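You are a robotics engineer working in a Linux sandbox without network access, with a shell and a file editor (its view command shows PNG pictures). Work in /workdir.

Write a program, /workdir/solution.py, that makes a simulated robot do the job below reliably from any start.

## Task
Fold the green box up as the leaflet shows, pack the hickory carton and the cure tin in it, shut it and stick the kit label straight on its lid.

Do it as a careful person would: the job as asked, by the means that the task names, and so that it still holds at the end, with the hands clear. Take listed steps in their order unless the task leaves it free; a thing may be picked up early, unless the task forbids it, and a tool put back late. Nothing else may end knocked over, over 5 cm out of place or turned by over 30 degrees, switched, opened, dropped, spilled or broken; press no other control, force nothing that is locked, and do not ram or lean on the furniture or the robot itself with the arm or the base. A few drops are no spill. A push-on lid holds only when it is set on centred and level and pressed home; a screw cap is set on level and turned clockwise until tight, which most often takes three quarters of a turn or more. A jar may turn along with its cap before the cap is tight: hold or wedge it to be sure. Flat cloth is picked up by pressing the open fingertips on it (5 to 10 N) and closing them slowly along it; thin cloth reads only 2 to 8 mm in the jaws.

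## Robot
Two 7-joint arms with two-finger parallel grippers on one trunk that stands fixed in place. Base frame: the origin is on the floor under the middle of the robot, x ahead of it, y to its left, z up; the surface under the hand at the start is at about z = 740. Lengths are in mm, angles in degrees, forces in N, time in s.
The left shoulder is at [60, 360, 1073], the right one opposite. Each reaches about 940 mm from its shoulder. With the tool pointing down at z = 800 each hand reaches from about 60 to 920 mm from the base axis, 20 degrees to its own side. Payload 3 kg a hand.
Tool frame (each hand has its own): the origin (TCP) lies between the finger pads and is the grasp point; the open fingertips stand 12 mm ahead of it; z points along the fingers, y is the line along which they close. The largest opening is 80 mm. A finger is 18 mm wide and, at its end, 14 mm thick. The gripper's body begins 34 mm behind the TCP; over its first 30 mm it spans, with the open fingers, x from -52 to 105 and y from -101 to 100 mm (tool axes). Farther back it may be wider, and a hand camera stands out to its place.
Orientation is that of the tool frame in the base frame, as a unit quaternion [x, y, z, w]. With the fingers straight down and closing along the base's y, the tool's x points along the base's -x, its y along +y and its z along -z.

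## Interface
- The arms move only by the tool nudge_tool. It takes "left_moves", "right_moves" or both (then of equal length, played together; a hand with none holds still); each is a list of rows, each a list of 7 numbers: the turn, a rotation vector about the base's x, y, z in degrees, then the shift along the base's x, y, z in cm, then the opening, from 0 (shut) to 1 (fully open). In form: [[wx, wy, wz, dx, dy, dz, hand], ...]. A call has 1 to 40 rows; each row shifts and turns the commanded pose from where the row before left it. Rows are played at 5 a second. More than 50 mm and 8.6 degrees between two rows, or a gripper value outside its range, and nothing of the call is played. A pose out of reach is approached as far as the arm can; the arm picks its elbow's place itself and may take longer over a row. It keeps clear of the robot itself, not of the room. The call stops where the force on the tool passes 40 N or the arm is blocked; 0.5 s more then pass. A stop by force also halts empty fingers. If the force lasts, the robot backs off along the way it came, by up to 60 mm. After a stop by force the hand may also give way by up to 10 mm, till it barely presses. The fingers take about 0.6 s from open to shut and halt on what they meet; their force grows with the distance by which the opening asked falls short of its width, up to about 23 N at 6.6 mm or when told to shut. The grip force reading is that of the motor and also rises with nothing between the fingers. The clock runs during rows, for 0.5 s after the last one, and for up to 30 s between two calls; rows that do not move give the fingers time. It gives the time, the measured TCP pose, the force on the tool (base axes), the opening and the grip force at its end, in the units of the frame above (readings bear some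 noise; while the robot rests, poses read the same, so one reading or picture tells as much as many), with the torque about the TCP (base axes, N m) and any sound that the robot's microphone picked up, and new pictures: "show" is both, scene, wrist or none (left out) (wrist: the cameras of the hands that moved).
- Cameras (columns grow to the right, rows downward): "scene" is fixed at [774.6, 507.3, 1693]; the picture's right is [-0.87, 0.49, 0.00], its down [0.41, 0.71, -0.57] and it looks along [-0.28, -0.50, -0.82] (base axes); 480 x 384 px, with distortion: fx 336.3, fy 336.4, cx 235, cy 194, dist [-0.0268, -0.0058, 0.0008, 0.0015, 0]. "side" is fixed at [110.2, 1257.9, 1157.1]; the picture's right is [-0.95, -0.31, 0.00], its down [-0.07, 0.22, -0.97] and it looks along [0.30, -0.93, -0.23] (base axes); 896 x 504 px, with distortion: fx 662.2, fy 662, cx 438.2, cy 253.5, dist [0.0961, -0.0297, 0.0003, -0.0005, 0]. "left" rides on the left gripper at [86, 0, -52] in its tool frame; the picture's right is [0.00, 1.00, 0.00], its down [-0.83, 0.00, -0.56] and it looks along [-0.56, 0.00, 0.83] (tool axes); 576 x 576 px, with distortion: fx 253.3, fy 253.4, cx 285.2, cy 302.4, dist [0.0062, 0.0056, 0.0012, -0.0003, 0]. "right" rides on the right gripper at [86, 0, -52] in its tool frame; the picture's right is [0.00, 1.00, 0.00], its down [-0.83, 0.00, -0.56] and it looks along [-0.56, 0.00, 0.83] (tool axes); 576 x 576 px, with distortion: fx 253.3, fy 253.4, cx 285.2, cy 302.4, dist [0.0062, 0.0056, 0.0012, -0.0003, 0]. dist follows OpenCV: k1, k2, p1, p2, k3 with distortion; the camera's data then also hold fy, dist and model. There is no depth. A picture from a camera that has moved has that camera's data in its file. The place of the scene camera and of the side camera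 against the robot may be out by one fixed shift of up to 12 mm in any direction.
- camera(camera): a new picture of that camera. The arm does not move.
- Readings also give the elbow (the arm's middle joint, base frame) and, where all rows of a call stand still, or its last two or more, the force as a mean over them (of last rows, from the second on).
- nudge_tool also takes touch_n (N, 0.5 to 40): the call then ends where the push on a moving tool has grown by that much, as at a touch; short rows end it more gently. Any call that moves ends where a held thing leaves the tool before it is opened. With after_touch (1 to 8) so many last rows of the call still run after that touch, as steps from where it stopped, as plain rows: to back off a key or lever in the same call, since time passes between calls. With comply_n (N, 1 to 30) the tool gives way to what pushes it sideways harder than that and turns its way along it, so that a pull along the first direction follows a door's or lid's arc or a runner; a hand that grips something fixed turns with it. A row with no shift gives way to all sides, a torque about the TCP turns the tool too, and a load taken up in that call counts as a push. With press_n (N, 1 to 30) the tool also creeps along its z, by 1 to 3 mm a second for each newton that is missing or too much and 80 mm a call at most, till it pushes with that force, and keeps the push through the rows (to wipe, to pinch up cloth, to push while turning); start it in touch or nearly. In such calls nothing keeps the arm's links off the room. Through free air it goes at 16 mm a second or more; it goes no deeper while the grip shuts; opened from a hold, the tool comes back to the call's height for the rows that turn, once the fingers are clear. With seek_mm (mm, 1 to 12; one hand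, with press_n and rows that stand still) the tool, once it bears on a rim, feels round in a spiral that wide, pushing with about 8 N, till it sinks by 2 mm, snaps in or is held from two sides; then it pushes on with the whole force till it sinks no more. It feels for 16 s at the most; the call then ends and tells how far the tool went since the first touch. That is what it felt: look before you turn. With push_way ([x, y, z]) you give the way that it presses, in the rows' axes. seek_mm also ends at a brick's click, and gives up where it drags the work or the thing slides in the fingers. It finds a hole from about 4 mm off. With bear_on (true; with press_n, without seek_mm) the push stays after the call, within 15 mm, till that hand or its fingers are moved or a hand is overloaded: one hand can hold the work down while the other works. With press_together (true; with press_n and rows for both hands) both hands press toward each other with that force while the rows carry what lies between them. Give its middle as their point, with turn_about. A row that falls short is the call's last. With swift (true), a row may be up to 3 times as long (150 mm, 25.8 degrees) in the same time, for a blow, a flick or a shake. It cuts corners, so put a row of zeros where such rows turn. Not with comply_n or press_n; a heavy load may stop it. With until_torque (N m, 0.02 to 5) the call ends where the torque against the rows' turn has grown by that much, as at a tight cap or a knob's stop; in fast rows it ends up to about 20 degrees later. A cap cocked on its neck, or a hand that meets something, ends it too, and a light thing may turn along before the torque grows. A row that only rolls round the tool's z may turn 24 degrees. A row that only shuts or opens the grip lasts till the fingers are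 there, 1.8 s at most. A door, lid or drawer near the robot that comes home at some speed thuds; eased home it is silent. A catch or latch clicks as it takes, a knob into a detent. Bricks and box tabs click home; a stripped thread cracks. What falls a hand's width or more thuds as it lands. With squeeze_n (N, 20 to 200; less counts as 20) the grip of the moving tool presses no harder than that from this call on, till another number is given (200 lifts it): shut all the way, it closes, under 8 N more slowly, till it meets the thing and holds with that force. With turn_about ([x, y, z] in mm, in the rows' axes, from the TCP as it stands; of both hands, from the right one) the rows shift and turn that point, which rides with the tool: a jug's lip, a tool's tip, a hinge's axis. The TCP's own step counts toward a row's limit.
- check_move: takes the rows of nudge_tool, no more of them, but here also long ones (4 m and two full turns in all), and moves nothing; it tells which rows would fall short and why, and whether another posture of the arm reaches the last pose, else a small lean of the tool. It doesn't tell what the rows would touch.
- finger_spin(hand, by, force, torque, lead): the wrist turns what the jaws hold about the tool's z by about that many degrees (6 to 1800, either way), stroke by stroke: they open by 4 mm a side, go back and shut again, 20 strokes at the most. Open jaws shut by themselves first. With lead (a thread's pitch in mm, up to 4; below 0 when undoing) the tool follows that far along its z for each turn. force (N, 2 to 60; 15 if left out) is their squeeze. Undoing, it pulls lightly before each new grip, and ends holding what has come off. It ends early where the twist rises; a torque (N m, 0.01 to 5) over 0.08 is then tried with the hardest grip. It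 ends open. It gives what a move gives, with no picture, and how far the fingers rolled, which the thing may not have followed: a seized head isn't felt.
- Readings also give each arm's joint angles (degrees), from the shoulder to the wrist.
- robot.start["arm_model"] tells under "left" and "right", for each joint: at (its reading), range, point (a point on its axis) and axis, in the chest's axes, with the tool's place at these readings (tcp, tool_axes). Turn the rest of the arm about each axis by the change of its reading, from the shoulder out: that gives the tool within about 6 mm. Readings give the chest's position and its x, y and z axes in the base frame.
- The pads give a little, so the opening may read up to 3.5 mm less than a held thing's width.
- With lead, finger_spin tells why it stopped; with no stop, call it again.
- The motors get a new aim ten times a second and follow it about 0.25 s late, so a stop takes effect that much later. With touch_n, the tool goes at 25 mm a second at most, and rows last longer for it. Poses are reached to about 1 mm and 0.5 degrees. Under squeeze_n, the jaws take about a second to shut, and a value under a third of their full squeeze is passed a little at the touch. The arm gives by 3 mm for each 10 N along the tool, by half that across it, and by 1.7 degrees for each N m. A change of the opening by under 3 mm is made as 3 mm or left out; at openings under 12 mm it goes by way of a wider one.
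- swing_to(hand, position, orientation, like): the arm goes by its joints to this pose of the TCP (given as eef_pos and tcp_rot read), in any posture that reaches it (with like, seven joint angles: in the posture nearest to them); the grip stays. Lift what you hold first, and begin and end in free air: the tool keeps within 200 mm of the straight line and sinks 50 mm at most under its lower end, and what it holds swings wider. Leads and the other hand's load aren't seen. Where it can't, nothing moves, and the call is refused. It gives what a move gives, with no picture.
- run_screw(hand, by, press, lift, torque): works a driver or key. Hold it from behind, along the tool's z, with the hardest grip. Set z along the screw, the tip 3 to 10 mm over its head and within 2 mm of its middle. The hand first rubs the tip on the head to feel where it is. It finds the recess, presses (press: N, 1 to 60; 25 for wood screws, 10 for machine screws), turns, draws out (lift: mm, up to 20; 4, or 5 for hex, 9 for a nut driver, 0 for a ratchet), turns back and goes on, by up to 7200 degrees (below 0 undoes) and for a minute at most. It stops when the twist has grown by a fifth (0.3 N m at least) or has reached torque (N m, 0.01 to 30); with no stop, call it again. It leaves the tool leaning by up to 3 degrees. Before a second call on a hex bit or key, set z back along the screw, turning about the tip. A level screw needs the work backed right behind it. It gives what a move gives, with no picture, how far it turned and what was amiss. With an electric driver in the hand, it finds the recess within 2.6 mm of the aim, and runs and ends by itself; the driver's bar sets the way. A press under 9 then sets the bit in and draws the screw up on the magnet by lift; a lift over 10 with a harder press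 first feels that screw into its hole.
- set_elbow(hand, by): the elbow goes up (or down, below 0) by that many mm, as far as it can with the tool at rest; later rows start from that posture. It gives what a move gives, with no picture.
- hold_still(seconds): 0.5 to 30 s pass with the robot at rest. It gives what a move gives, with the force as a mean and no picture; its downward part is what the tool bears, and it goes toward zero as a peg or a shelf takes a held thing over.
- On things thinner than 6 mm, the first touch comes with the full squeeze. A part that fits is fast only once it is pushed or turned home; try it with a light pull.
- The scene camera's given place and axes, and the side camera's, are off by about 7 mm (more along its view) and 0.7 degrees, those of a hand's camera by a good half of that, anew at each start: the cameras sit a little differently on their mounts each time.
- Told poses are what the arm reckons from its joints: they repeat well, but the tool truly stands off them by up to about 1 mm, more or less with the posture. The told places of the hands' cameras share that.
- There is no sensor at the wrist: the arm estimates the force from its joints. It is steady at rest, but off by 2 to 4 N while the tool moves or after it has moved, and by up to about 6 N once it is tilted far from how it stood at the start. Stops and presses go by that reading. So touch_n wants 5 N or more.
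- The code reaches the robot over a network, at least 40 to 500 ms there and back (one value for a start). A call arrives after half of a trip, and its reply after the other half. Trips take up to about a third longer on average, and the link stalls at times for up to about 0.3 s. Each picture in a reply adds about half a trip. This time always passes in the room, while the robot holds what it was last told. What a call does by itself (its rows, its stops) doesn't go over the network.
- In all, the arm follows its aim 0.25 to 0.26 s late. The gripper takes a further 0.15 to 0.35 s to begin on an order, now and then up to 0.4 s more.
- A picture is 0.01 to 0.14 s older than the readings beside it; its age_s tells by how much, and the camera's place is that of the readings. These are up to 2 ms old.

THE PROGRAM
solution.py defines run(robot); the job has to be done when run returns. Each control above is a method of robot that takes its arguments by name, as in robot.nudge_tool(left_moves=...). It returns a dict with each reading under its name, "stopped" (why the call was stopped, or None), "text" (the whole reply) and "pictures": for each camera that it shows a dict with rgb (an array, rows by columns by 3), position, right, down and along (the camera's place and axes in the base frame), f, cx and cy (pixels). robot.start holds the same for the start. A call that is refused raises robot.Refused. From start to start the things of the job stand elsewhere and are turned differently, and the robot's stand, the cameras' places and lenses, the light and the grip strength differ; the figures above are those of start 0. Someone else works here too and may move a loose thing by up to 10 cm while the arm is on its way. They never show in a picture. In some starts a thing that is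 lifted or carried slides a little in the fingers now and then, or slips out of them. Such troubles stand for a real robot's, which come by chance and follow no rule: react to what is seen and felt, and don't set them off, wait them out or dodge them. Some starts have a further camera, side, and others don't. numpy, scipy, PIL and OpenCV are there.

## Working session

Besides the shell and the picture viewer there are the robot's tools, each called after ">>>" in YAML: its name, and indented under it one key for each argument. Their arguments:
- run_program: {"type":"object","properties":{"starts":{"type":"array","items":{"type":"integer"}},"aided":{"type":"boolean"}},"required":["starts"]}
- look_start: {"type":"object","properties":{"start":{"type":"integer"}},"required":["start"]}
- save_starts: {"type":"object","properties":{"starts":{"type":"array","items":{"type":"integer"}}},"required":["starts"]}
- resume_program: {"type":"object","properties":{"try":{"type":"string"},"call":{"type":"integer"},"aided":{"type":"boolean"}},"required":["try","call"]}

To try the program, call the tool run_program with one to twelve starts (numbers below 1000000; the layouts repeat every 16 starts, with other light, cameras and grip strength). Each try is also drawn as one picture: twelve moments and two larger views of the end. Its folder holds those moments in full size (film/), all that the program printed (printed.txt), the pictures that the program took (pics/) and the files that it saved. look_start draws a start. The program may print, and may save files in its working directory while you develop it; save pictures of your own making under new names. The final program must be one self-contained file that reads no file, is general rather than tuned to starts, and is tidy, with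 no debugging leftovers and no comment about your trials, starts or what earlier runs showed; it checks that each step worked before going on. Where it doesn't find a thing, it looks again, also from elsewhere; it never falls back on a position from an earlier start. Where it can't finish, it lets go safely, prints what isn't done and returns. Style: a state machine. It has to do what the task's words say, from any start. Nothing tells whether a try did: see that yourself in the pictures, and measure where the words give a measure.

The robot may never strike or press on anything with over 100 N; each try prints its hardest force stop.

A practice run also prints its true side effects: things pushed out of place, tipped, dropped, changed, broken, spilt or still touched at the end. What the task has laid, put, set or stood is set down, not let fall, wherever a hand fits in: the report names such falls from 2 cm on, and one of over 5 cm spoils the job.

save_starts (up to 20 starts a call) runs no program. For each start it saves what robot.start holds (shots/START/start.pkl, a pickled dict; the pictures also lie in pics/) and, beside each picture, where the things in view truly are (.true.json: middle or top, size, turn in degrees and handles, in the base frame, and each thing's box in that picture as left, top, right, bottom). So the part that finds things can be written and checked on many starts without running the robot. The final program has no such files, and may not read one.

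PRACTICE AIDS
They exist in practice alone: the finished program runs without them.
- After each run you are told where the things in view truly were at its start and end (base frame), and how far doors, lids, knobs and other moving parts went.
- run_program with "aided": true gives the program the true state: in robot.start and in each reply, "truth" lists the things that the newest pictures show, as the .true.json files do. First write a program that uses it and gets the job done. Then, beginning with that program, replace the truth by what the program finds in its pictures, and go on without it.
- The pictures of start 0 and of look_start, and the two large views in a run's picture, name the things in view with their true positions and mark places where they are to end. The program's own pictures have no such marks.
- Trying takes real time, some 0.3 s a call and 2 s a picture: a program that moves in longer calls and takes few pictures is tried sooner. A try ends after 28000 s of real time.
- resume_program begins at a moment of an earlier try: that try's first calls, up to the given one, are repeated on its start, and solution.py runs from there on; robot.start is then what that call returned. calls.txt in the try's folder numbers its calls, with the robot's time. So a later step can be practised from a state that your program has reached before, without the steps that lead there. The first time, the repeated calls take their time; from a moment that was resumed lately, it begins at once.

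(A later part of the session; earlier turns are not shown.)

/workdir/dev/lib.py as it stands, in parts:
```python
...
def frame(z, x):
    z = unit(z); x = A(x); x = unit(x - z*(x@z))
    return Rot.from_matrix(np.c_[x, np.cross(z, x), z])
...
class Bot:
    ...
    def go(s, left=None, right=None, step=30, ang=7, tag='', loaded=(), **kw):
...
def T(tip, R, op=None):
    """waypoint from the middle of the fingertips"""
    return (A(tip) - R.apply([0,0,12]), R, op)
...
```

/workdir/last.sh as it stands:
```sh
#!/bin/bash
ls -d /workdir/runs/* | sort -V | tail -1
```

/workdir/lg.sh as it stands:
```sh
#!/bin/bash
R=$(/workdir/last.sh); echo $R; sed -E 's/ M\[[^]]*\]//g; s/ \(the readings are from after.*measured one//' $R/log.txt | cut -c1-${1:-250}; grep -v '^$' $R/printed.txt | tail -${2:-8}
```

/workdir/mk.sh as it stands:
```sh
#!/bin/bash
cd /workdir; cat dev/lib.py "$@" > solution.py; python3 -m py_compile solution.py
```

```bash
cd /workdir && ls && cat dev/lib.py && cat dev/s1.py
```

```text
__pycache__
dev
last.sh
lg.sh
mk.sh
pics
runs
shots
solution.py
start0
tmp
import numpy as np, os, pickle, time
from scipy.spatial.transform import Rotation as Rot, Slerp
np.set_printoptions(precision=1, suppress=True, linewidth=200, formatter={'float': lambda x: '%.1f' % x, 'int': str})
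A = lambda *a: np.array(a if len(a) > 1 else a[0], float)
def unit(v):
    v = A(v); return v/np.linalg.norm(v)
def frame(z, x):
    z = unit(z); x = A(x); x = unit(x - z*(x@z))
    return Rot.from_matrix(np.c_[x, np.cross(z, x), z])
def rot(axis, deg): return Rot.from_rotvec(unit(axis)*deg, degrees=True)
X, Y, Z = np.eye(3)
sind = lambda a: np.sin(np.radians(a)); cosd = lambda a: np.cos(np.radians(a))
SHORT = {'front wall':'F','back wall':'B','lid':'lid','tuck flap':'tuck','left front ear':'LFe','right front ear':'RFe','left back ear':'LBe','right back ear':'RBe',
 'left outer wall':'LO','right outer wall':'RO','left wall top':'LT','right wall top':'RT','left inner wall':'LI','right inner wall':'RI','left lid wing':'Lw','right lid wing':'Rw'}
_f = open('log.txt', 'w')
def print(*a):
    _f.write(' '.join(str(x) for x in a)+'\n'); _f.flush()
class Bot:
    def __init__(s, robot):
        s.robot = robot; s.r = robot.start; s.n = 0
        s.op = {h: min(1, max(0, s.r[h+'_finger_gap']/80)) for h in ('left', 'right')}
        for h in s.op:
            if s.r[h+'_finger_gap'] < 1.5: s.op[h] = 0
        s.truth = {}; s.cmd = {}; s.strict = True; s.note(s.r)
        s.c = A(0,0,0); s.B = Rot.identity()
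    def note(s, r):
        s.r = r
        s.fresh = {t['name']: t for t in r.get('truth') or []}
        s.truth.update(s.fresh)
    def box_from_truth(s):
        b = s.truth['green box']; s.c = A(b['centre'][0], b['centre'][1], 740); 
        ys = []
        yaw = b['yaw']
        s.B = rot(Z, yaw)
    def pose(s, h):
        return s.B.inv().apply(A(s.r[h+'_eef_pos'])-s.c), s.B.inv()*Rot.from_quat(s.r[h+'_tcp_rot'])
    def tip(s, h):
        p, R = s.pose(h); return p + R.apply([0,0,12])
    def force(s, h): return s.B.inv().apply(s.r[h+'_force'])
    def rows(s, left=None, right=None, step=30, ang=7, loaded=()):
        ways = {h: w for h, w in (('left', left), ('right', right)) if w}
        n = max(len(w) for w in ways.values())
        cur = {h: s.cmd[h] if h in loaded and s.cmd.get(h) else s.pose(h) for h in ways}; op = dict(s.op); out = {h: [] for h in ways}
        for i in range(n):
            seg = {}; k = 1
            for h, w in ways.items():
                wp = w[min(i, len(w)-1)]
                p = cur[h][0] if wp[0] is None else A(wp[0]); R = cur[h][1] if len(wp) < 2 or wp[1] is None else wp[1]
                o = wp[2] if len(wp) > 2 and wp[2] is not None else op[h]
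                d = s.B.apply(p-cur[h][0]); rv = s.B.apply((R*cur[h][1].inv()).as_rotvec(degrees=True))
                seg[h] = (d, rv, o); cur[h] = (p, R); op[h] = o
                k = max(k, int(np.ceil(np.linalg.norm(d)/step)), int(np.ceil(np.linalg.norm(rv)/ang)))
            for h, (d, rv, o) in seg.items():
                out[h] += [[float(x) for x in list(rv/k)+list(d/k/10)+[o]]]*k
        s.end = cur
        return out, op
    def go(s, left=None, right=None, step=30, ang=7, tag='', loaded=(), **kw):
        out, op = s.rows(left, right, step, ang, loaded)
        n = len(next(iter(out.values())))
        for i in range(0, n, 40):
            k = dict(kw)
            if i+40 < n: k.pop('show', None)
            r = s.robot.nudge_tool(**{h+'_moves': v[i:i+40] for h, v in out.items()}, **k)
            s.n += 1; s.note(r)
            if not r['stopped'] and 'out of reach' in r['text']: r['stopped'] = 'short'
            if r['stopped']: break
        s.op = op
        for h in out: s.cmd[h] = None if r['stopped'] or 'press_n' in kw else s.end[h]
        s.log(tag, out.keys())
        if r['stopped'] and 'as much as was asked' not in r['stopped'] and s.strict: raise SystemError('stopped')
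        return r
    def call(s, name, **kw):
        r = getattr(s.robot, name)(**kw); s.n += 1
        if name != 'check_move' and 'left_eef_pos' in r: s.note(r)
        return r
    def look(s, cam):
        r = s.robot.camera(camera=cam); s.n += 1
        s.fresh = {t['name']: t for t in r.get('truth') or []}; s.truth.update(s.fresh)
        return r
    def angles(s):
        return ' '.join('%s=%.0f' % (v, s.fresh['green box '+k]['now']) for k, v in SHORT.items() if 'green box '+k in s.fresh and abs(s.fresh['green box '+k]['now']) > 1.5) or '-'
    def log(s, tag, hands=('left', 'right')):
        r = s.r; t = '#%d %s t=%.0f' % (s.n, tag, r['time_s'])
        for h in hands:
            t += ' | %s%s F%s g%.1f' % (h[0], s.tip(h), s.force(h), r[h+'_finger_gap'])
        if r['stopped']: t += ' TOUCH' if 'as much as was asked' in r['stopped'] else ' STOP: ' + str(r['stopped'])[:200]
        extra = [l for l in r['text'].split('\n') if not l.startswith(('left_', 'right_', 'time_s', 'chest', 'left joints', 'right joints', 'stops so far')) and l.strip() and l != r['stopped']]
        if extra: t += ' || ' + ' / '.join(extra)[:300]
        b = s.fresh.get('green box')
        if tag or r['stopped']: print(t, '##', s.angles(), ('box%s y%.0f t%s' % (s.B.inv().apply(A(b['centre'])-s.c).round().astype(int), b['yaw'], b['tilt'])) if b else '')
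def T(tip, R, op=None):
    """waypoint from the middle of the fingertips"""
    return (A(tip) - R.apply([0,0,12]), R, op)
def part(b, name):
    t = b.truth['green box '+name]
    return b.B.inv().apply(A(t['pivot'])-b.c), b.B.inv().apply(t['axis']), t['now']
def fit_frame(b):
    """box frame from the floor's true centre and the hinge axes"""
    t = b.truth['green box']; b.c = A(t['centre'][0], t['centre'][1], 740); b.B = rot(Z, t['yaw'])
    L, Rr = b.truth.get('green box left inner wall'), b.truth.get('green box right inner wall')
    if L and Rr and abs(L['now']) < 1 and abs(Rr['now']) < 1:
        d = A(Rr['pivot'])-A(L['pivot']); yaw = np.degrees(np.arctan2(d[1], d[0]))
        if abs((yaw-t['yaw']+180) % 360-180) < 1: b.B = rot(Z, yaw)
    print('frame', b.c, b.B.as_rotvec(degrees=True))
def hold(b, h, at, R, n=20, op=0, high=110):
    b.go(**{h: [T((at[0], at[1], 14), R, op)]}, step=45)
    b.go(**{h: [T((at[0], at[1], -5), R, op)]}, step=2, touch_n=5, tag='touch card')
    b.go(**{h: [(None,)]*5}, press_n=n, push_way=[0,0,-1], bear_on=True, tag='bear')
def ang(b, n): 
    t = b.fresh.get('green box '+n); return t['now'] if t else np.nan
def E(pt, R, off, op=0):
    """waypoint that puts the finger's point off (tool axes, from the fingertips' middle) at pt"""
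    return T(A(pt)-R.apply(off), R, op)

def run(robot):
    b = Bot(robot)
    try: main(b)
    except SystemError as e: print('abort', e)
H = {-1: 'left', 1: 'right'}
DOWN = frame(-Z, -Y)          # jaws along u, camera to the front
def OUT(s): return frame(-Z, s*X)   # jaws along v, camera outward
def up(b, hands, z=150):
    b.go(**{h: [(A(*b.pose(h)[0][:2], max(z, b.pose(h)[0][2])), None)] for h in hands}, step=40)
def support(R, n): return 9*abs(R.apply(X)@n)+14*abs(R.apply(Y)@n)
def level(b, hands):
    b.go(**{h: [(None,)]*4 for h in hands}, press_n=6, push_way=[0,0,-1], tag='level')
    return {h: b.tip(h)[2] for h in hands}
def drag(b, x, y, yaw):
    fit_frame(b); c0 = b.c.copy(); y0 = b.B.as_rotvec(degrees=True)[2]; turn = (yaw-y0+180) % 360-180
    b.c = A(0,0,740); b.B = Rot.identity(); c0[2] = 0; c1 = A(x, y, 0)
    R = {-1: frame(-Z, -X), 1: frame(-Z, -X)}; k = -1 if turn > 0 else 1
    def P(s, t, z, play=2):
        B = rot(Z, y0+turn*t); nu, nv = B.apply(s*X), B.apply(s*k*Y)
        return c0+(c1-c0)*t+nu*(168+support(R[s], nu)+play)+nv*(64+support(R[s], nv)+play)+z*Z
    b.go(**{H[s]: [T(P(s,0,120,-45), R[s], 0), T(P(s,0,8,-45), R[s], 0)] for s in H}, step=45)
    b.go(**{H[s]: [T(P(s,0,3.5,-45), R[s], 0)] for s in H}, step=4, tag='near')
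    z = level(b, H.values()); z = {s: z[H[s]]-3+0.9 for s in H}
    b.go(**{H[s]: [T(P(s,0,12,-45), R[s], 0), T(P(s,0,12,10), R[s], 0), T(P(s,0,6,10), R[s], 0)] for s in H}, step=20)
    b.go(**{H[s]: [T(P(s,0,z[s],10), R[s], 0), (None,), T(P(s,0,z[s]), R[s], 0)] for s in H}, step=3, tag='cage')
    b.go(**{H[s]: [T(P(s,t,z[s]), R[s], 0) for t in np.linspace(0,1,7)[1:]] for s in H}, step=8, loaded=H.values(), tag='drag')
    b.go(**{H[s]: [T(P(s,1,z[s]+2,8), R[s], 0), T(P(s,1,120,8), R[s], 0)] for s in H}, step=40)
    fit_frame(b)
def lean_in(b, h, way, at, R, toe, want, first):
    """push the toe on from at along way until the edge bears on it"""
    b.go(**{h: [E(at, R, toe), (None,)]}, step=5); f0 = b.force(h); d = first
    for _ in range(5):
        b.go(**{h: [E(at+way*d, R, toe), (None,)]}, step=4, loaded=[h], tag='push %.1f' % d)
        n = -(b.force(h)-f0)@way
        if n > want-1: break
        d += max(1.5, 0.7*(want-n))
    return d
def front(b):
    RL = rot(X,-35)*DOWN; U = 30
    R0 = rot(Z,20)*DOWN; toe = max((A(-9,s*14,0) for s in (1,-1)), key=lambda t: R0.apply(t)[1])
    b.go(left=[T((-40,120,130), RL, 1)], right=[T((U,-75,110), R0, 0)], step=45)
    b.go(right=[T((U,-75,8), R0, 0)], step=45); b.go(right=[T((U,-75,3.5), R0, 0)], step=4)
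    z0 = level(b, ['right'])['right']-3
    b.go(right=[T((U,-75,10), R0, 0), E((U,-140,8), R0, toe)], step=30)
    hold(b, 'left', (-22,22), RL, 21, op=1)
    fit_frame(b)
    d = lean_in(b, 'right', Y, A(U,-138,z0), R0, toe, 9, 12)
    edge = (b.tip('right')+R0.apply(toe))[1]; vh = edge+65; r0 = vh-(-138+d)
    print('edge', edge, 'r0', r0)
    P = lambda a, r: A(U, vh-r*cosd(a), z0+r*sind(a))
    b.go(right=[E(P(a,r0), R0, toe) for a in range(3,46,3)], step=4, loaded=['right'], tag='arc')
    Q = lambda a, r: A(U, vh-r*cosd(a)-1.5*sind(a), 1.5+r*sind(a)-1.5*cosd(a)); toe = A(-9,0,0)
    b.go(right=[E(Q(30,68), DOWN, toe), E(Q(15,80), DOWN, toe), E(Q(6,70), DOWN, toe)], step=10, tag='off')
    RA = lambda a: rot(X, np.interp(a, [80,130], [0,22]))*DOWN
    b.go(right=[E(Q(8,60), DOWN, toe)]+[E(Q(a,55), RA(a), toe) for a in range(20,133,7)], step=10, tag='over')
    for a in (138, 144, 150, 156, 162):
        b.go(right=[E(Q(a,55), RA(a), toe), (None,)], step=10, loaded=['right'], tag='over %d' % a)
        if np.linalg.norm(b.force('right')) > 8: break
    b.go(right=[E(Q(a,55), RA(a), toe) for a in range(130,55,-12)]+[E(Q(60,120), DOWN, toe)], step=15, tag='back')
    b.go(left=[T((-22,40,130), RL, 1)], step=40, tag='free')
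def about(p, axis, deg, w):
    """waypoint w turned about the line through p"""
    Q = rot(axis, deg); return (A(p)+Q.apply(w[0]-p), Q*w[1])+tuple(w[2:])
def pinch_front(b, s, u=60, z=42):
    h = H[s]; R = rot(Y, s*10)*OUT(s)
    b.go(**{h: [T((s*u,-72,110), R, 0.7), T((s*u,-70,z), R, 0.7), T((s*u,-66.6,z), R, 0.7)]}, step=30)
    b.go(**{h: [(None,None,0)]*2}, tag='pinch')
    return T((s*u,-66.6,z), R, 0)
def back1(b, top=78):
    fit_frame(b); RL = rot(Y,-15)*OUT(-1)
    b.go(left=[T((-60,197,110), RL, 1)], step=40)
    w = pinch_front(b, 1)
    hold(b, 'left', (-60,197), RL, 21, op=1)
    W = lambda a: about((0,66.6,1.5), -X, a, about((0,-66.6,1.5), X, min(a*0.75,44), w))
    for a0 in range(0, top, 26):
        b.go(right=[W(a) for a in np.linspace(a0, a0+26, 7)[1:]], step=14, loaded=['right'], tag='floor up')
    b.go(right=[W(a) for a in range(top, 39, -6)], step=20, loaded=['right'], tag='floor back')
    b.go(left=[T((-65,197,40), RL, 1), T((-220,260,170), RL, 0)], step=40, tag='holder off')
    b.go(right=[W(a) for a in range(36, -1, -6)], step=20, loaded=['right'], tag='floor down')
    b.go(right=[(None,None,0.7)]*2+[(w[0]+70*Z, None)], step=30, tag='let go')
def back2(b, a0=36, U=0):
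    fit_frame(b); RH = rot(Y,12)*OUT(1); toe = A(9,0,0); L = 252
    def P(a):
        o = np.interp(a, [a0, 90], [34, 24])
        return A(U, 66.6+L*cosd(a), L*sind(a)-o) if a < 90 else A(U, 66.6+(L-o)*cosd(a), (L-o)*sind(a))
    st = P(a0)+A(0,30,0)
    b.go(left=[E(st+60*Z, DOWN, toe)], right=[T((222,0,130), RH, 1)], step=45)
    hold(b, 'right', (222,0), RH, 20, op=1)
    b.go(left=[E(st, DOWN, toe), E(P(a0), DOWN, toe)], step=20, tag='behind')
    for a1 in range(a0, 150, 20):
        b.go(left=[E(P(a), DOWN, toe) for a in range(a1+5,a1+21,5)], step=25, loaded=['left'], tag='arc %d' % (a1+20))
    b.go(left=[E(P(a), DOWN, toe) for a in range(145,55,-8)], step=35, tag='back')
def world(b): b.c = A(0,0,740); b.B = Rot.identity()
def PSI(psi): return rot(Z, psi)*frame(-Z, -X)
def park(b, name, x, y, yaw):
    world(b); t = b.truth[name]; c = A(t['centre'][0], t['centre'][1], 0); w = t['size'][1]
    psi = (t['yaw']+90) % 180-90; R = PSI(psi); z = t['centre'][2]-740-4
    b.go(left=[T(c+130*Z, R, 1), T(c+z*Z, R, 1)], step=40)
    b.go(left=[(None, None, (w-5)/80)]*2, tag='grip')
    p2 = psi+(yaw-psi+90) % 180-90; d = A(x, y, 0)
    b.go(left=[T(c+(z+32)*Z, R), T(d+(z+32)*Z, PSI(p2)), T(d+9*Z, PSI(p2))], step=30)
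    b.go(left=[T(d+6.5*Z, PSI(p2)), (None,None,1), (None,None,1), T(d+130*Z, PSI(p2))], step=30, tag='parked')
```

```bash
cd /workdir && cat dev/s2.py && cat dev/s3.py && cat dev/x.py
```

```text
def M(s, w):
    """waypoint for the right side, mirrored to side s"""
    if s > 0 or w[0] is None: return w
    return (w[0]*A(-1,1,1), Rot.from_matrix(np.diag([-1,1,1])@w[1].as_matrix()@np.diag([1,-1,1])))+tuple(w[2:])
def work(b, s, ws, **kw): return b.go(**{H[s]: [M(s, w) for w in ws]}, **kw)
def lean(deg, way=0): return rot(np.cross(Z, rot(Z, way).apply(X)), deg)
def bear(b, h, n): b.go(**{h: [(None,)]*4}, press_n=n, push_way=[0,0,-1], bear_on=True, tag='bear')
def back_ear_way(a, B0, back=0):
    B = B0+min(14, 90-B0)*cosd(a) if not back else B0
    p = A(105,66.6,1.5)+rot(X, B).apply(A(0,42,0)+rot(-Y, a).apply(A(50,0,-10-back)))
    R = lean(35, np.interp(a, [30,95], [0,-30]))*rot(Z, np.interp(a, [5,95], [0,-90]))*OUT(1)
    g = 70
    return E(p, R, (0,-g/2-7,0), g/80)
def back_ear(b, s, B0):
    w = back_ear_way(0, B0, 14); out = (w[0]+A(45,0,20),)+w[1:]
    work(b, s, [(out[0]+110*Z,)+w[1:], out, w], step=35, tag='behind ear')
    for a0 in (0, 50, 100):
        work(b, s, [back_ear_way(a, B0) for a in range(a0+10, a0+51, 10)], step=15, ang=8.5, loaded=[H[s]], tag='ear %d' % (a0+50))
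    w = back_ear_way(80, B0)
    work(b, s, [back_ear_way(a, B0) for a in range(135, 79, -14)]+[(w[0]+A(25,-15,60),)+w[1:]], step=20, tag='ear off')
def front_ear(b, s):
    R = lean(12)*DOWN
    def P(a, back=0):
        n = rot(Z, a).apply(-Y)
        return T(A(105,-66.6,42)+rot(Z, a).apply(46*X)+n*(1.5+support(DOWN, n)+back), R, 0)
    w = P(0, 12)
    work(b, s, [(w[0]+65*Z,)+w[1:], w], step=35, tag='before ear')
    for a0 in (0, 80):
        work(b, s, [P(a) for a in range(a0+10, a0+81, 10)], step=15, loaded=[H[s]], tag='ear %d' % (a0+80))
    w = P(80)
    work(b, s, [P(a) for a in range(144, 79, -16)]+[(w[0]+A(20,0,70),)+w[1:]], step=25, tag='ear off')
def raise_flap(b, s, w, rigid=False):
    h = H[-s]; toe = (0,-40,0); V = -35
    work(b, s, [E((275,V,110), lean(40)*DOWN, toe, 1), E((275,V,14), lean(40)*DOWN, toe, 1)], step=35)
    b.go(**{h: [about((0,66.6,0), -X, 24, about((0,-66.6,1.5), X, 0 if rigid else 24, w))]}, step=15, tag='lift')
    work(b, s, [E((226,V,14), lean(40)*DOWN, toe, 1)], step=15, tag='under')
    b.go(**{h: [w]}, step=10, tag='down'); bear(b, h, 10)
    P = lambda a: E((108.2+118*cosd(a), np.interp(a, [20,70], [V,-5]), 1.5+118*sind(a)), lean(np.interp(a, [20,90], [40,15]))*DOWN, toe, 1)
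    for a0 in (6, 54):
        work(b, s, [P(a) for a in range(a0+8, a0+49, 8)], step=20, loaded=[H[s]], tag='flap %d' % (a0+48))
    w = P(40)
    work(b, s, [P(a) for a in range(94, 39, -9)]+[(w[0]+A(30,0,70),)+w[1:]], step=25, tag='flap off')
def shift(b, h, w, x, y, yaw):
    b.go(**{h: [(w[0]+4*Z,)+w[1:]]}, step=4)
    b.c = A(x, y, 740); b.B = rot(Z, yaw)
    b.go(**{h: [(w[0]+4*Z,)+w[1:]]}, step=15, ang=4)
    b.go(**{h: [w]}, step=2, tag='shifted')
def roll_flap(b, s, V=-5, g=42):
    h = H[s]; R = lean(14)*DOWN; back = (0, g/2+14, 0); op = g/80
    P = lambda a: E((108.2+114*cosd(a), V, 1.5+114*sind(a)), R, back, op)
    work(b, s, [E((240,V,130), R, back, op), E((240,V,60), R, back, op), P(31)], step=35, tag='behind flap')
    work(b, s, [P(a) for a in range(40, 91, 10)], step=22, loaded=[h], tag='up')
    Q = lambda e: E((104-np.interp(e, [20,80], [42,48])*cosd(e), V, 68+np.interp(e, [20,80], [42,48])*sind(e)), R, back, op)
    for es in ((80,70,60,50), (40,30,20,12)):
        work(b, s, [Q(e) for e in es], step=10, loaded=[h], tag='roll %d' % es[-1])
    O = lambda u, z, l, g: E((u,V,z), lean(l)*DOWN, (0,-g/2,0), g/80)
    work(b, s, [O(112,45,10,g), O(112,36,6,g)], step=6, loaded=[h], tag='down')
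    work(b, s, [O(111,33,3,33), (None,), O(110,31,0,25), (None,)], step=6, loaded=[h], tag='shut')
    for k in range(5):
        b.go(**{h: [(None,)]*8}, press_n=22, push_way=[0,0,-1], tag='press')
        z = b.tip(h)[2]-3
        work(b, s, [T((105.5,V,z), DOWN, 0), (None,), (None,), (None,)], step=6, tag='squeeze')
        gap = b.r[h+'_finger_gap']
        if gap < 10.2 and b.tip(h)[2] < 22.6: break
        work(b, s, [O(110,b.tip(h)[2],0,gap+8), (None,)], step=6, tag='ease')
    work(b, s, [(None,None,0.35)]*3+[T((105,V,110), DOWN, 0.35)], tag='off')
def unpinch(b, s, op=0.5):
    h = H[s]; p, R = b.pose(h)
    b.go(**{h: [(None,None,op)]*3+[(p-R.apply(Z)*50, None), (p-R.apply(Z)*50+A(s*110,-10,50), None)]}, step=30)
def pinch_ear(b, s, B):
    h = H[s]
    w = T((106,66.6-44,48), rot(X,14)*lean(10)*DOWN, 0.6)
    W = lambda a, op: about((0,66.6,1.5), X, a-90, w)[:2]+(op,)
    a = W(B, 0.6)
    work(b, s, [(a[0]+A(0,-25,60),)+a[1:], a], step=30, tag='at ear')
    work(b, s, [(None,None,0)]*2, tag='pinch ear')
    work(b, s, [W(k, 0) for k in np.linspace(B, 91, 6)[1:]], step=8, tag='upright')
    bear(b, h, 10)
def pinch_tuck(b, s, B, lid, u=30):
    h = H[s]
    def W(B, lid, op):
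        p = A(u,66.6,1.5)+rot(X,B).apply(65*Y)+rot(X,B+lid).apply(162*Y)
        return T(p, rot(X,B+lid-90)*OUT(1), op)
    a = W(B, lid, 0.8)
    work(b, s, [(a[0]-a[1].apply(Z)*60+A(0,-90,40),)+a[1:], (a[0]-a[1].apply(Z)*50,)+a[1:], a], step=35, tag='at tuck')
    work(b, s, [(None,None,0)]*2, tag='pinch tuck')
    work(b, s, [W(k, lid, 0) for k in np.linspace(B, 88, 7)[1:]], step=20, tag='upright')
    bear(b, h, 6)
def pack(b, name, s):
    c0, B0 = b.c.copy(), b.B; world(b)
    for high in (170, 60, 0):
        t = b.truth[name]; c = A(t['centre'][0], t['centre'][1], 0); w = t['size'][1]; print(name, c)
        psi = (t['yaw']+90) % 180-90; R = rot(Z, psi)*rot(Y, -8)*PSI(0); z = 2*(t['centre'][2]-740)-9
        b.go(left=[T(c+max(z, high)*Z, R, 1)], step=40)
    b.go(left=[(None, None, (w-5)/80)]*2, tag='grip')
    b.go(left=[T(c+100*Z, R)], step=30)
    b.c, b.B = c0, B0; R = rot(Y, -s*8)*rot(X, 8)*DOWN
    b.go(left=[T((-300, -25, 105), R), T((s*40, -25, 105), R), T((s*40, 0, 85), R), T((s*40, 5, 50), R), T((s*40, 5, z+3+6), R)], step=30, tag='in')
    b.go(left=[(None, None, (w+10)/80)]*3+[T((s*40, 0, 70), R), T((s*40, -30, 110), R), T((-300, -30, 130), R)], step=30, tag='out')
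def pinch_side(b, s, v=-38):
    R = rot(X, 15)*DOWN
    work(b, s, [T((105, v-25, 130), R, 0.5), T((105, v, 45), R, 0.5)], step=30)
    work(b, s, [(None, None, 0)]*2, tag='pinch side')
def wing_way(w, G, g=70, S=76):
    Q = rot(X, G-90); R = Q*rot(Y, np.interp(w, [60,120], [55,74]))*OUT(1)
    d, off = (46, -g/2-14) if w < 90 else (np.interp(w,[90,120],[32,44]), -g/2)
    return E(A(97,66.6,66.5)+Q.apply(A(d*cosd(w)+1.5*sind(w), -d*sind(w)+1.5*cosd(w), S)), R, (0,-off,0), g/80)
def crease_wing(b, s, G, gaps=(40, 24, 14), carry=None):
    h = H[s]; w = wing_way(-14, G)
    work(b, s, [T((260,40,280), OUT(1)), (w[0]+A(70,0,50),)+w[1:], (w[0]+A(40,0,0),)+w[1:], w], step=35, ang=8.5, tag='behind wing')
    print(b.r[h+'_joint angles'])
    for ws in (range(0,46,15), (60,75,89), (100,114,128)):
        work(b, s, [wing_way(a, G) for a in ws], step=12, loaded=[h], tag='wing %d' % ws[-1])
    squeeze_wing(b, s, G, gaps)
def squeeze_wing(b, s, G, gaps):
    h = H[s]
    def p(u, g):
        return T(A(97,66.6,66.5)+rot(X, G-90).apply(A(u,-2,76)), wing_way(128, G)[1], g/80)
    for g in gaps:
        work(b, s, [p(-27,g), (None,), (None,)], step=12, loaded=[h], tag='gap %d' % g)
    work(b, s, [p(-27,60), (None,), (None,), p(20,60), p(80,60)], step=12, tag='wing off')
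    work(b, s, [T((260,40,280), OUT(1))], step=35, ang=8.5)
def lid_angle(b): return b.truth['green box back wall']['now']+b.truth['green box lid']['now']
def crease_tuck(b, s, G0, u=45, d=36):
    h = H[s]
    def W(G, tau, op):
        return T(A(u,66.6,66.5)+rot(X,G).apply(129.4*Y)+rot(X,G+tau).apply(d*Y), rot(X,G+tau-90)*OUT(1), op)
    a = W(G0, 0, 0.8)
    work(b, s, [(a[0]-a[1].apply(Z)*50+A(150,0,0),)+a[1:], (a[0]-a[1].apply(Z)*50,)+a[1:], a], step=35, tag='at tuck')
    work(b, s, [(None,None,0)]*2, tag='pinch tuck')
    way = lambda t: W(G0+(22-G0)*t, 115*t, 0)
    for t0 in (0, .25, .5, .75):
        work(b, s, [way(t0+k*.05) for k in range(1, 6)], step=20, loaded=[h], tag='tuck %.2f' % (t0+.25))
    work(b, s, [W(22+(55-22)*t, 115+(62-115)*t, 0) for t in np.linspace(0,1,7)[1:]], step=20, loaded=[h], tag='ease')
    a = W(55, 62, 0.6)
    work(b, s, [a, a, a, (a[0]-a[1].apply(Z)*50,)+a[1:], (a[0]-a[1].apply(Z)*50+A(150,0,20),)+a[1:]], step=25, tag='tuck off')
def TW(G, tau, op, u=45, d=36):
    return T(A(u,66.6,66.5)+rot(X,G).apply(129.4*Y)+rot(X,G+tau).apply(d*Y), rot(X,G+tau-90)*OUT(1), op)
def hold_tuck(b, s, G0, u=0):
    a = TW(G0, 0, 0.8, u)
    work(b, s, [T((220,40,290), OUT(1), 0.8), (a[0]-a[1].apply(Z)*50,)+a[1:], a], step=35, tag='at tuck')
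    work(b, s, [(None,None,0)]*2, tag='pinch tuck')
    work(b, s, [TW(k, 0, 0, u) for k in np.linspace(G0, 101, 3)[1:]], step=10, tag='upright')
    bear(b, H[s], 8)
def let_tuck(b, s):
    p, R = b.pose(H[s])
    b.go(**{H[s]: [(None,None,0.6)]*3+[(p-R.apply(Z)*50, None), (p-R.apply(Z)*50+A(s*220,0,10), None)]}, step=30, tag='let tuck')
def fold_tuck(b, s, u=0, top=106):
    h = H[s]
    way = lambda t: TW(101+(25-101)*t, top*t, 0, u)
    for t0 in (0, .25, .5, .75):
        work(b, s, [way(t0+k*.05) for k in range(1, 6)], step=20, loaded=[h], tag='tuck %.2f' % (t0+.25))
    work(b, s, [TW(25+(85-25)*t, top+(50-top)*min(1,t*1.3), 0, u) for t in np.linspace(0,1,9)[1:]], step=20, loaded=[h], tag='ease')
    let_tuck(b, s)
def shut_way(G, tau, g=30):
    phi = G+tau; d, y = (51, g/2) if phi < 180 else (37, g/2+14)
    p = A(0,66.6,66.5)+rot(X,G).apply(129.4*Y)+rot(X,phi).apply(A(0,d,-1.5))
    return E(p, OUT(1), (0,-y,0), g/80)
def shut(b, G0, t0):
    s = -1; h = 'left'; w = shut_way(G0, t0-15)
    RB = rot(X,-30)*frame(-Z, Y)
    b.go(right=[T((260,150,260), frame(-Z, X+Y), 1), T((150,200,120), RB, 1), T((0,150,50), RB, 1)], step=35, tag='wait')
    work(b, s, [T((200,0,300), OUT(1), 30/80), (w[0]+40*Z,)+w[1:], w], step=35, tag='over tuck')
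    lin = lambda a, c, n: [shut_way(*k) for k in np.linspace(a, c, n+1)[1:]]
    work(b, s, lin((G0,t0-15), (G0,t0), 2)+lin((G0,t0), (88,t0+10), 5), step=8, loaded=[h], tag='fwd')
    work(b, s, lin((88,t0+10), (100,79), 5), step=8, loaded=[h], tag='level')
    work(b, s, lin((100,81), (118,90), 5), step=8, loaded=[h], tag='half')
    b.go(right=[T((0,78,40), RB, 1)], step=15, tag='backstop')
    work(b, s, lin((118,90), (135,104), 5), step=8, loaded=[h], tag='45')
    work(b, s, lin((135,104), (148,110), 5), step=8, loaded=[h], tag='32')
    work(b, s, lin((148,110), (157,110), 4), step=8, loaded=[h], tag='entry')
    work(b, s, lin((157,110), (162,106), 3), step=8, loaded=[h], tag='in')
    b.look('side')
    F = lambda v, z: E((0,v,z), OUT(1), (0,-29,0), 30/80)
    work(b, s, [F(-73,70), F(-73,50)], step=6, tag='palm')
    b.go(right=[T((0,150,60), RB, 1), T((150,200,120), RB, 1)], step=30)
    work(b, s, [F(-73,28)], step=6, tag='palm')
    b.go(**{h: [(None,)]*8}, press_n=15, push_way=[0,0,-1], tag='press')
    work(b, s, [F(-80,110), F(-120,160)], step=15, tag='off')
    b.call('hold_still', seconds=3); b.log('rest')
def main(b):
    b.look('scene'); fit_frame(b)
    work(b, -1, [(None,None,0.5)]*3+[T((105,-60,90), rot(X,25)*DOWN), T((230,-40,130), DOWN)], step=30)
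    b.look('side'); b.log('before'); fit_frame(b)
    shut(b, 68.4, 53)
    b.look('side'); b.log('side')
```

```bash
cd /workdir && python3 - <<'E'
import re
s=open('dev/s3.py').read()
s=s.replace("b.go(right=[T((260,150,260), frame(-Z, X+Y), 1), T((150,200,120), RB, 1), T((0,150,50), RB, 1)], step=35, tag='wait')",
"b.go(right=[T((290,60,230), frame(-Z, X+Y), 1), T((240,120,100), RB, 1)], step=35, tag='wait')")
s=s.replace("b.go(right=[T((0,78,40), RB, 1)], step=15, tag='backstop')","b.go(right=[T((150,115,50), RB, 1), T((20,100,42), RB, 1), T((20,78,40), RB, 1)], step=20, tag='backstop')")
s=s.replace("b.go(right=[T((0,150,60), RB, 1), T((150,200,120), RB, 1)], step=30)","b.go(right=[T((20,100,45), RB, 1), T((240,120,100), RB, 1)], step=30)")
open('dev/s3.py','w').write(s)
E
./mk.sh dev/s1.py dev/s2.py dev/s3.py dev/x.py
```

```text
(no output)
```

>>> resume_program:
  try: "059_start13"
  call: 230
  aided: true

```text
start 13: the program ran to its end; ended at 614 s after 21 calls; force stops 0; side effects: none; picture: runs/061_start13/film.png
truly, at the start (base frame, mm): green box middle [557.0, 101.0, 741.0], turned -84.0 degrees; hickory carton middle [721.0, 413.0, 750.0], turned -80.0 degrees; green box inside top [561.0, 101.0, 743.0], turned -84.0 degrees; cure tin middle [501.0, 439.0, 750.0], turned 119.0 degrees; kit label middle [673.0, -256.0, 815.0], turned -63.0 degrees; green box right wall top middle [577.0, -75.0, 741.0], turned to 0.0 degrees (shut 90.0, open 0.0); green box right inner wall middle [581.0, -110.0, 741.0], turned to 0.0 degrees (shut 90.0, open 0.0); green box right outer wall middle [573.0, -40.0, 741.0], turned to 0.0 degrees (shut 90.0, open 0.0); green box right front ear middle [475.0, -44.0, 741.0], turned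 to -0.0 degrees (shut 90.0, open 0.0); green box right back ear middle [669.0, -23.0, 741.0], turned to 0.0 degrees (shut 90.0, open 0.0); label feeder middle [697.0, -245.0, 777.0], turned -63.0 degrees; green box front wall middle [459.0, 90.0, 741.0], turned to 0.0 degrees (shut 90.0, open 0.0); green box back wall middle [656.0, 111.0, 741.0], turned to -0.0 degrees (shut 90.0, open 0.0); green box left inner wall middle [534.0, 311.0, 741.0], turned to 0.0 degrees (shut 90.0, open 0.0); green box right lid wing middle [767.0, 2.0, 741.0], turned to 0.0 degrees (shut 90.0, open 0.0); green box left wall top middle [538.0, 276.0, 741.0], turned to 0.0 degrees (shut 90.0, open 0.0)
truly, at the end (base frame, mm): green box middle [509.0, 51.0, 741.0], turned -91.0 degrees; cure tin middle [513.0, 582.0, 750.0], turned 91.0 degrees; kit label middle [673.0, -256.0, 815.0], turned -63.0 degrees; green box tuck flap middle [443.0, 52.0, 874.0], turned to 56.6 degrees (shut 90.0, open 0.0); label feeder middle [697.0, -245.0, 777.0], turned -63.0 degrees; green box front wall middle [443.0, 52.0, 774.0], turned to 91.0 degrees (shut 90.0, open 0.0); green box right wall top middle [508.0, -54.0, 807.0], turned to 89.3 degrees (shut 90.0, open 0.0); green box right lid wing middle [505.0, -46.0, 827.0], turned to 89.5 degrees (shut 90.0, open 0.0); green box right outer wall middle [508.0, -58.0, 774.0], turned to 89.6 degrees (shut 90.0, open 0.0); green box lid middle [522.0, 51.0, 845.0], turned to 52.2 degrees (shut 90.0, open 0.0); green box left lid wing middle [507.0, 147.0, 827.0], turned to 92.4 degrees (shut 90.0, open 0.0); green box left front ear middle [474.0, 156.0, 772.0], turned to 89.6 degrees (shut 90.0, open 0.0); green box left wall top middle [510.0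, 156.0, 807.0], turned to 89.1 degrees (shut 90.0, open 0.0); green box left inner wall middle [510.0, 152.0, 775.0], turned to 90.3 degrees (shut 90.0, open 0.0); green box left outer wall middle [510.0, 160.0, 774.0], turned to 89.6 degrees (shut 90.0, open 0.0); green box back wall middle [575.0, 50.0, 774.0], turned to 91.2 degrees (shut 90.0, open 0.0)
truly, parts that move: green box right wall top turns from 90 (shut) to 0 (open) degrees: 0 at the start, 0 to 89.4 on the way, 89.3 at the end; green box right inner wall turns from 90 (shut) to 0 (open) degrees: 0 at the start, 0 to 0 on the way, 0 at the end; green box right outer wall turns from 90 (shut) to 0 (open) degrees: 0 at the start, 0 to 89.6 on the way, 89.6 at the end; green box right front ear turns from 90 (shut) to 0 (open) degrees: -0 at the start, -0 to -0 on the way, -0 at the end; green box right back ear turns from 90 (shut) to 0 (open) degrees: 0 at the start, 0 to 0 on the way, 0 at the end; green box front wall turns from 90 (shut) to 0 (open) degrees: 0 at the start, 0 to 91.2 on the way, 91 at the end; green box back wall turns from 90 (shut) to 0 (open) degrees: -0 at the start, -0 to 91.2 on the way, 91.2 at the end; green box left inner wall turns from 90 (shut) to 0 (open) degrees: 0 at the start, 0 to 90.4 on the way, 90.3 at the end
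```

```bash
cd /workdir && ./lg.sh 260
```

```text
/workdir/runs/061_start13
frame [489.0 50.0 740.0] [-0.0 -0.0 -90.0]
#3 before t=564 | l[-229.5 -39.3 129.9] F[0.9 1.1 1.9] g39.6 | r[71.8 35.9 261.3] F[-0.9 1.7 1.8] g48.0 ## lid=-23 tuck=53 LFe=90 LBe=90 LO=90 RO=90 LT=89 RT=89 LI=90 Lw=92 Rw=90 box[0 -1 1] y-90 t0
frame [488.0 50.0 740.0] [-0.0 -0.0 -90.0]
#4 wait t=568 | r[239.3 118.9 99.4] F[-1.1 -1.3 -0.9] g80.0 ## lid=-23 LFe=90 LBe=90 LO=90 RO=90 LT=89 RT=89 LI=90 Lw=92 Rw=90 box[0 0 1] y-90 t0
#5 over tuck t=574 | l[0.7 87.1 236.3] F[2.6 -0.5 1.3] g29.6 ## B=91 lid=-23 tuck=53 LBe=90 RO=90 LT=89 RT=89 LI=90 Lw=92 Rw=90 box[0 0 1] y-90 t0
#6 fwd t=577 | l[0.4 13.0 222.7] F[2.5 1.5 2.5] g29.8 ## F=89 B=91 lid=-4 tuck=63 RO=90 LT=89 RT=89 LI=90 Lw=92 Rw=90 box[0 0 1] y-90 t0
#7 level t=580 | l[0.4 -21.7 197.2] F[0.9 1.3 1.8] g29.6 ## F=89 B=91 lid=9 tuck=79 RO=90 LT=89 RT=89 LI=90 Lw=92 Rw=90 box[0 0 1] y-90 t0
#8 half t=583 | l[0.1 -56.5 165.8] F[0.5 -0.7 4.8] g29.4 ## F=89 lid=27 tuck=88 LFe=90 RO=90 LT=89 RT=89 LI=90 Lw=92 Rw=90 box[0 2 1] y-90 t0
#9 backstop t=589 | r[19.7 79.1 40.5] F[-0.4 -0.5 -1.2] g80.0 ## F=89 B=91 lid=28 tuck=85 LBe=90 RO=90 LT=89 RT=89 LI=90 Lw=92 Rw=90 box[0 4 1] y-90 t0
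#10 45 t=592 | l[0.6 -75.2 129.0] F[1.3 -1.2 4.6] g29.0 ## F=89 B=91 lid=45 tuck=97 LBe=90 RO=90 LT=89 RT=89 LI=90 Lw=92 Rw=90 box[1 4 1] y-90 t0
#11 32 t=594 | l[0.7 -82.5 101.0] F[1.0 -2.2 2.7] g28.8 ## F=89 B=91 lid=57 tuck=103 LFe=90 LBe=90 RO=90 LT=89 RT=89 Lw=92 Rw=90 box[1 4 1] y-90 t0
#12 entry t=595 | l[1.1 -87.1 83.7] F[1.4 -6.0 8.1] g28.0 ## F=91 B=91 lid=63 tuck=99 LFe=90 LBe=90 RO=90 LT=89 RT=89 Lw=92 Rw=90 box[1 6 1] y-90 t0
#13 in t=597 | l[1.0 -91.7 71.3] F[0.8 -7.8 5.8] g27.6 ## F=91 B=91 lid=68 tuck=94 LFe=90 LBe=90 RO=90 LT=89 RT=89 Lw=92 Rw=90 box[1 6 2] y-90 t0
#15 palm t=600 | l[-0.4 -100.1 49.3] F[1.0 -4.4 3.8] g28.4 ## F=91 B=91 lid=78 tuck=84 LFe=90 LBe=90 RO=90 RT=89 LI=90 Lw=92 Rw=90 box[-1 5 1] y-90 t0
#17 palm t=604 | l[0.2 -101.4 29.4] F[-1.5 1.0 7.4] g29.2 ## F=91 lid=85 tuck=66 LFe=90 RO=90 LT=89 RT=89 LI=90 Lw=92 Rw=90 box[-1 17 2] y-90 t0
#18 press t=606 | l[0.7 -101.7 28.4] F[-2.3 0.9 15.9] g29.2 ## F=91 lid=86 tuck=65 LFe=90 RO=90 LT=89 RT=89 LI=90 Lw=92 Rw=90 box[-1 17 2] y-90 t1
#19 off t=610 | l[-1.2 -149.3 155.4] F[1.9 1.3 -0.4] g29.6 ## F=91 lid=52 tuck=57 LFe=90 RO=90 LT=89 RT=89 LI=90 Lw=92 Rw=90 box[-1 21 1] y-91 t0
#20 rest t=614 | l[-1.0 -149.4 155.3] F[1.9 1.1 0.1] g29.6 | r[239.3 118.6 99.6] F[-0.7 -1.6 -1.4] g80.0 ## F=91 lid=52 tuck=57 LFe=90 RO=90 LT=89 RT=89 LI=90 Lw=92 Rw=90 box[-1 21 1] y-91 t0
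#21 side t=614 | l[-1.0 -149.4 155.3] F[1.9 1.1 0.1] g29.6 | r[239.3 118.6 99.6] F[-0.7 -1.6 -1.4] g80.0 ## F=91 lid=52 tuck=57 LFe=90 RO=90 LT=89 RT=89 LI=90 Lw=92 Rw=90 box[-1 21 1] y-91 t0
```

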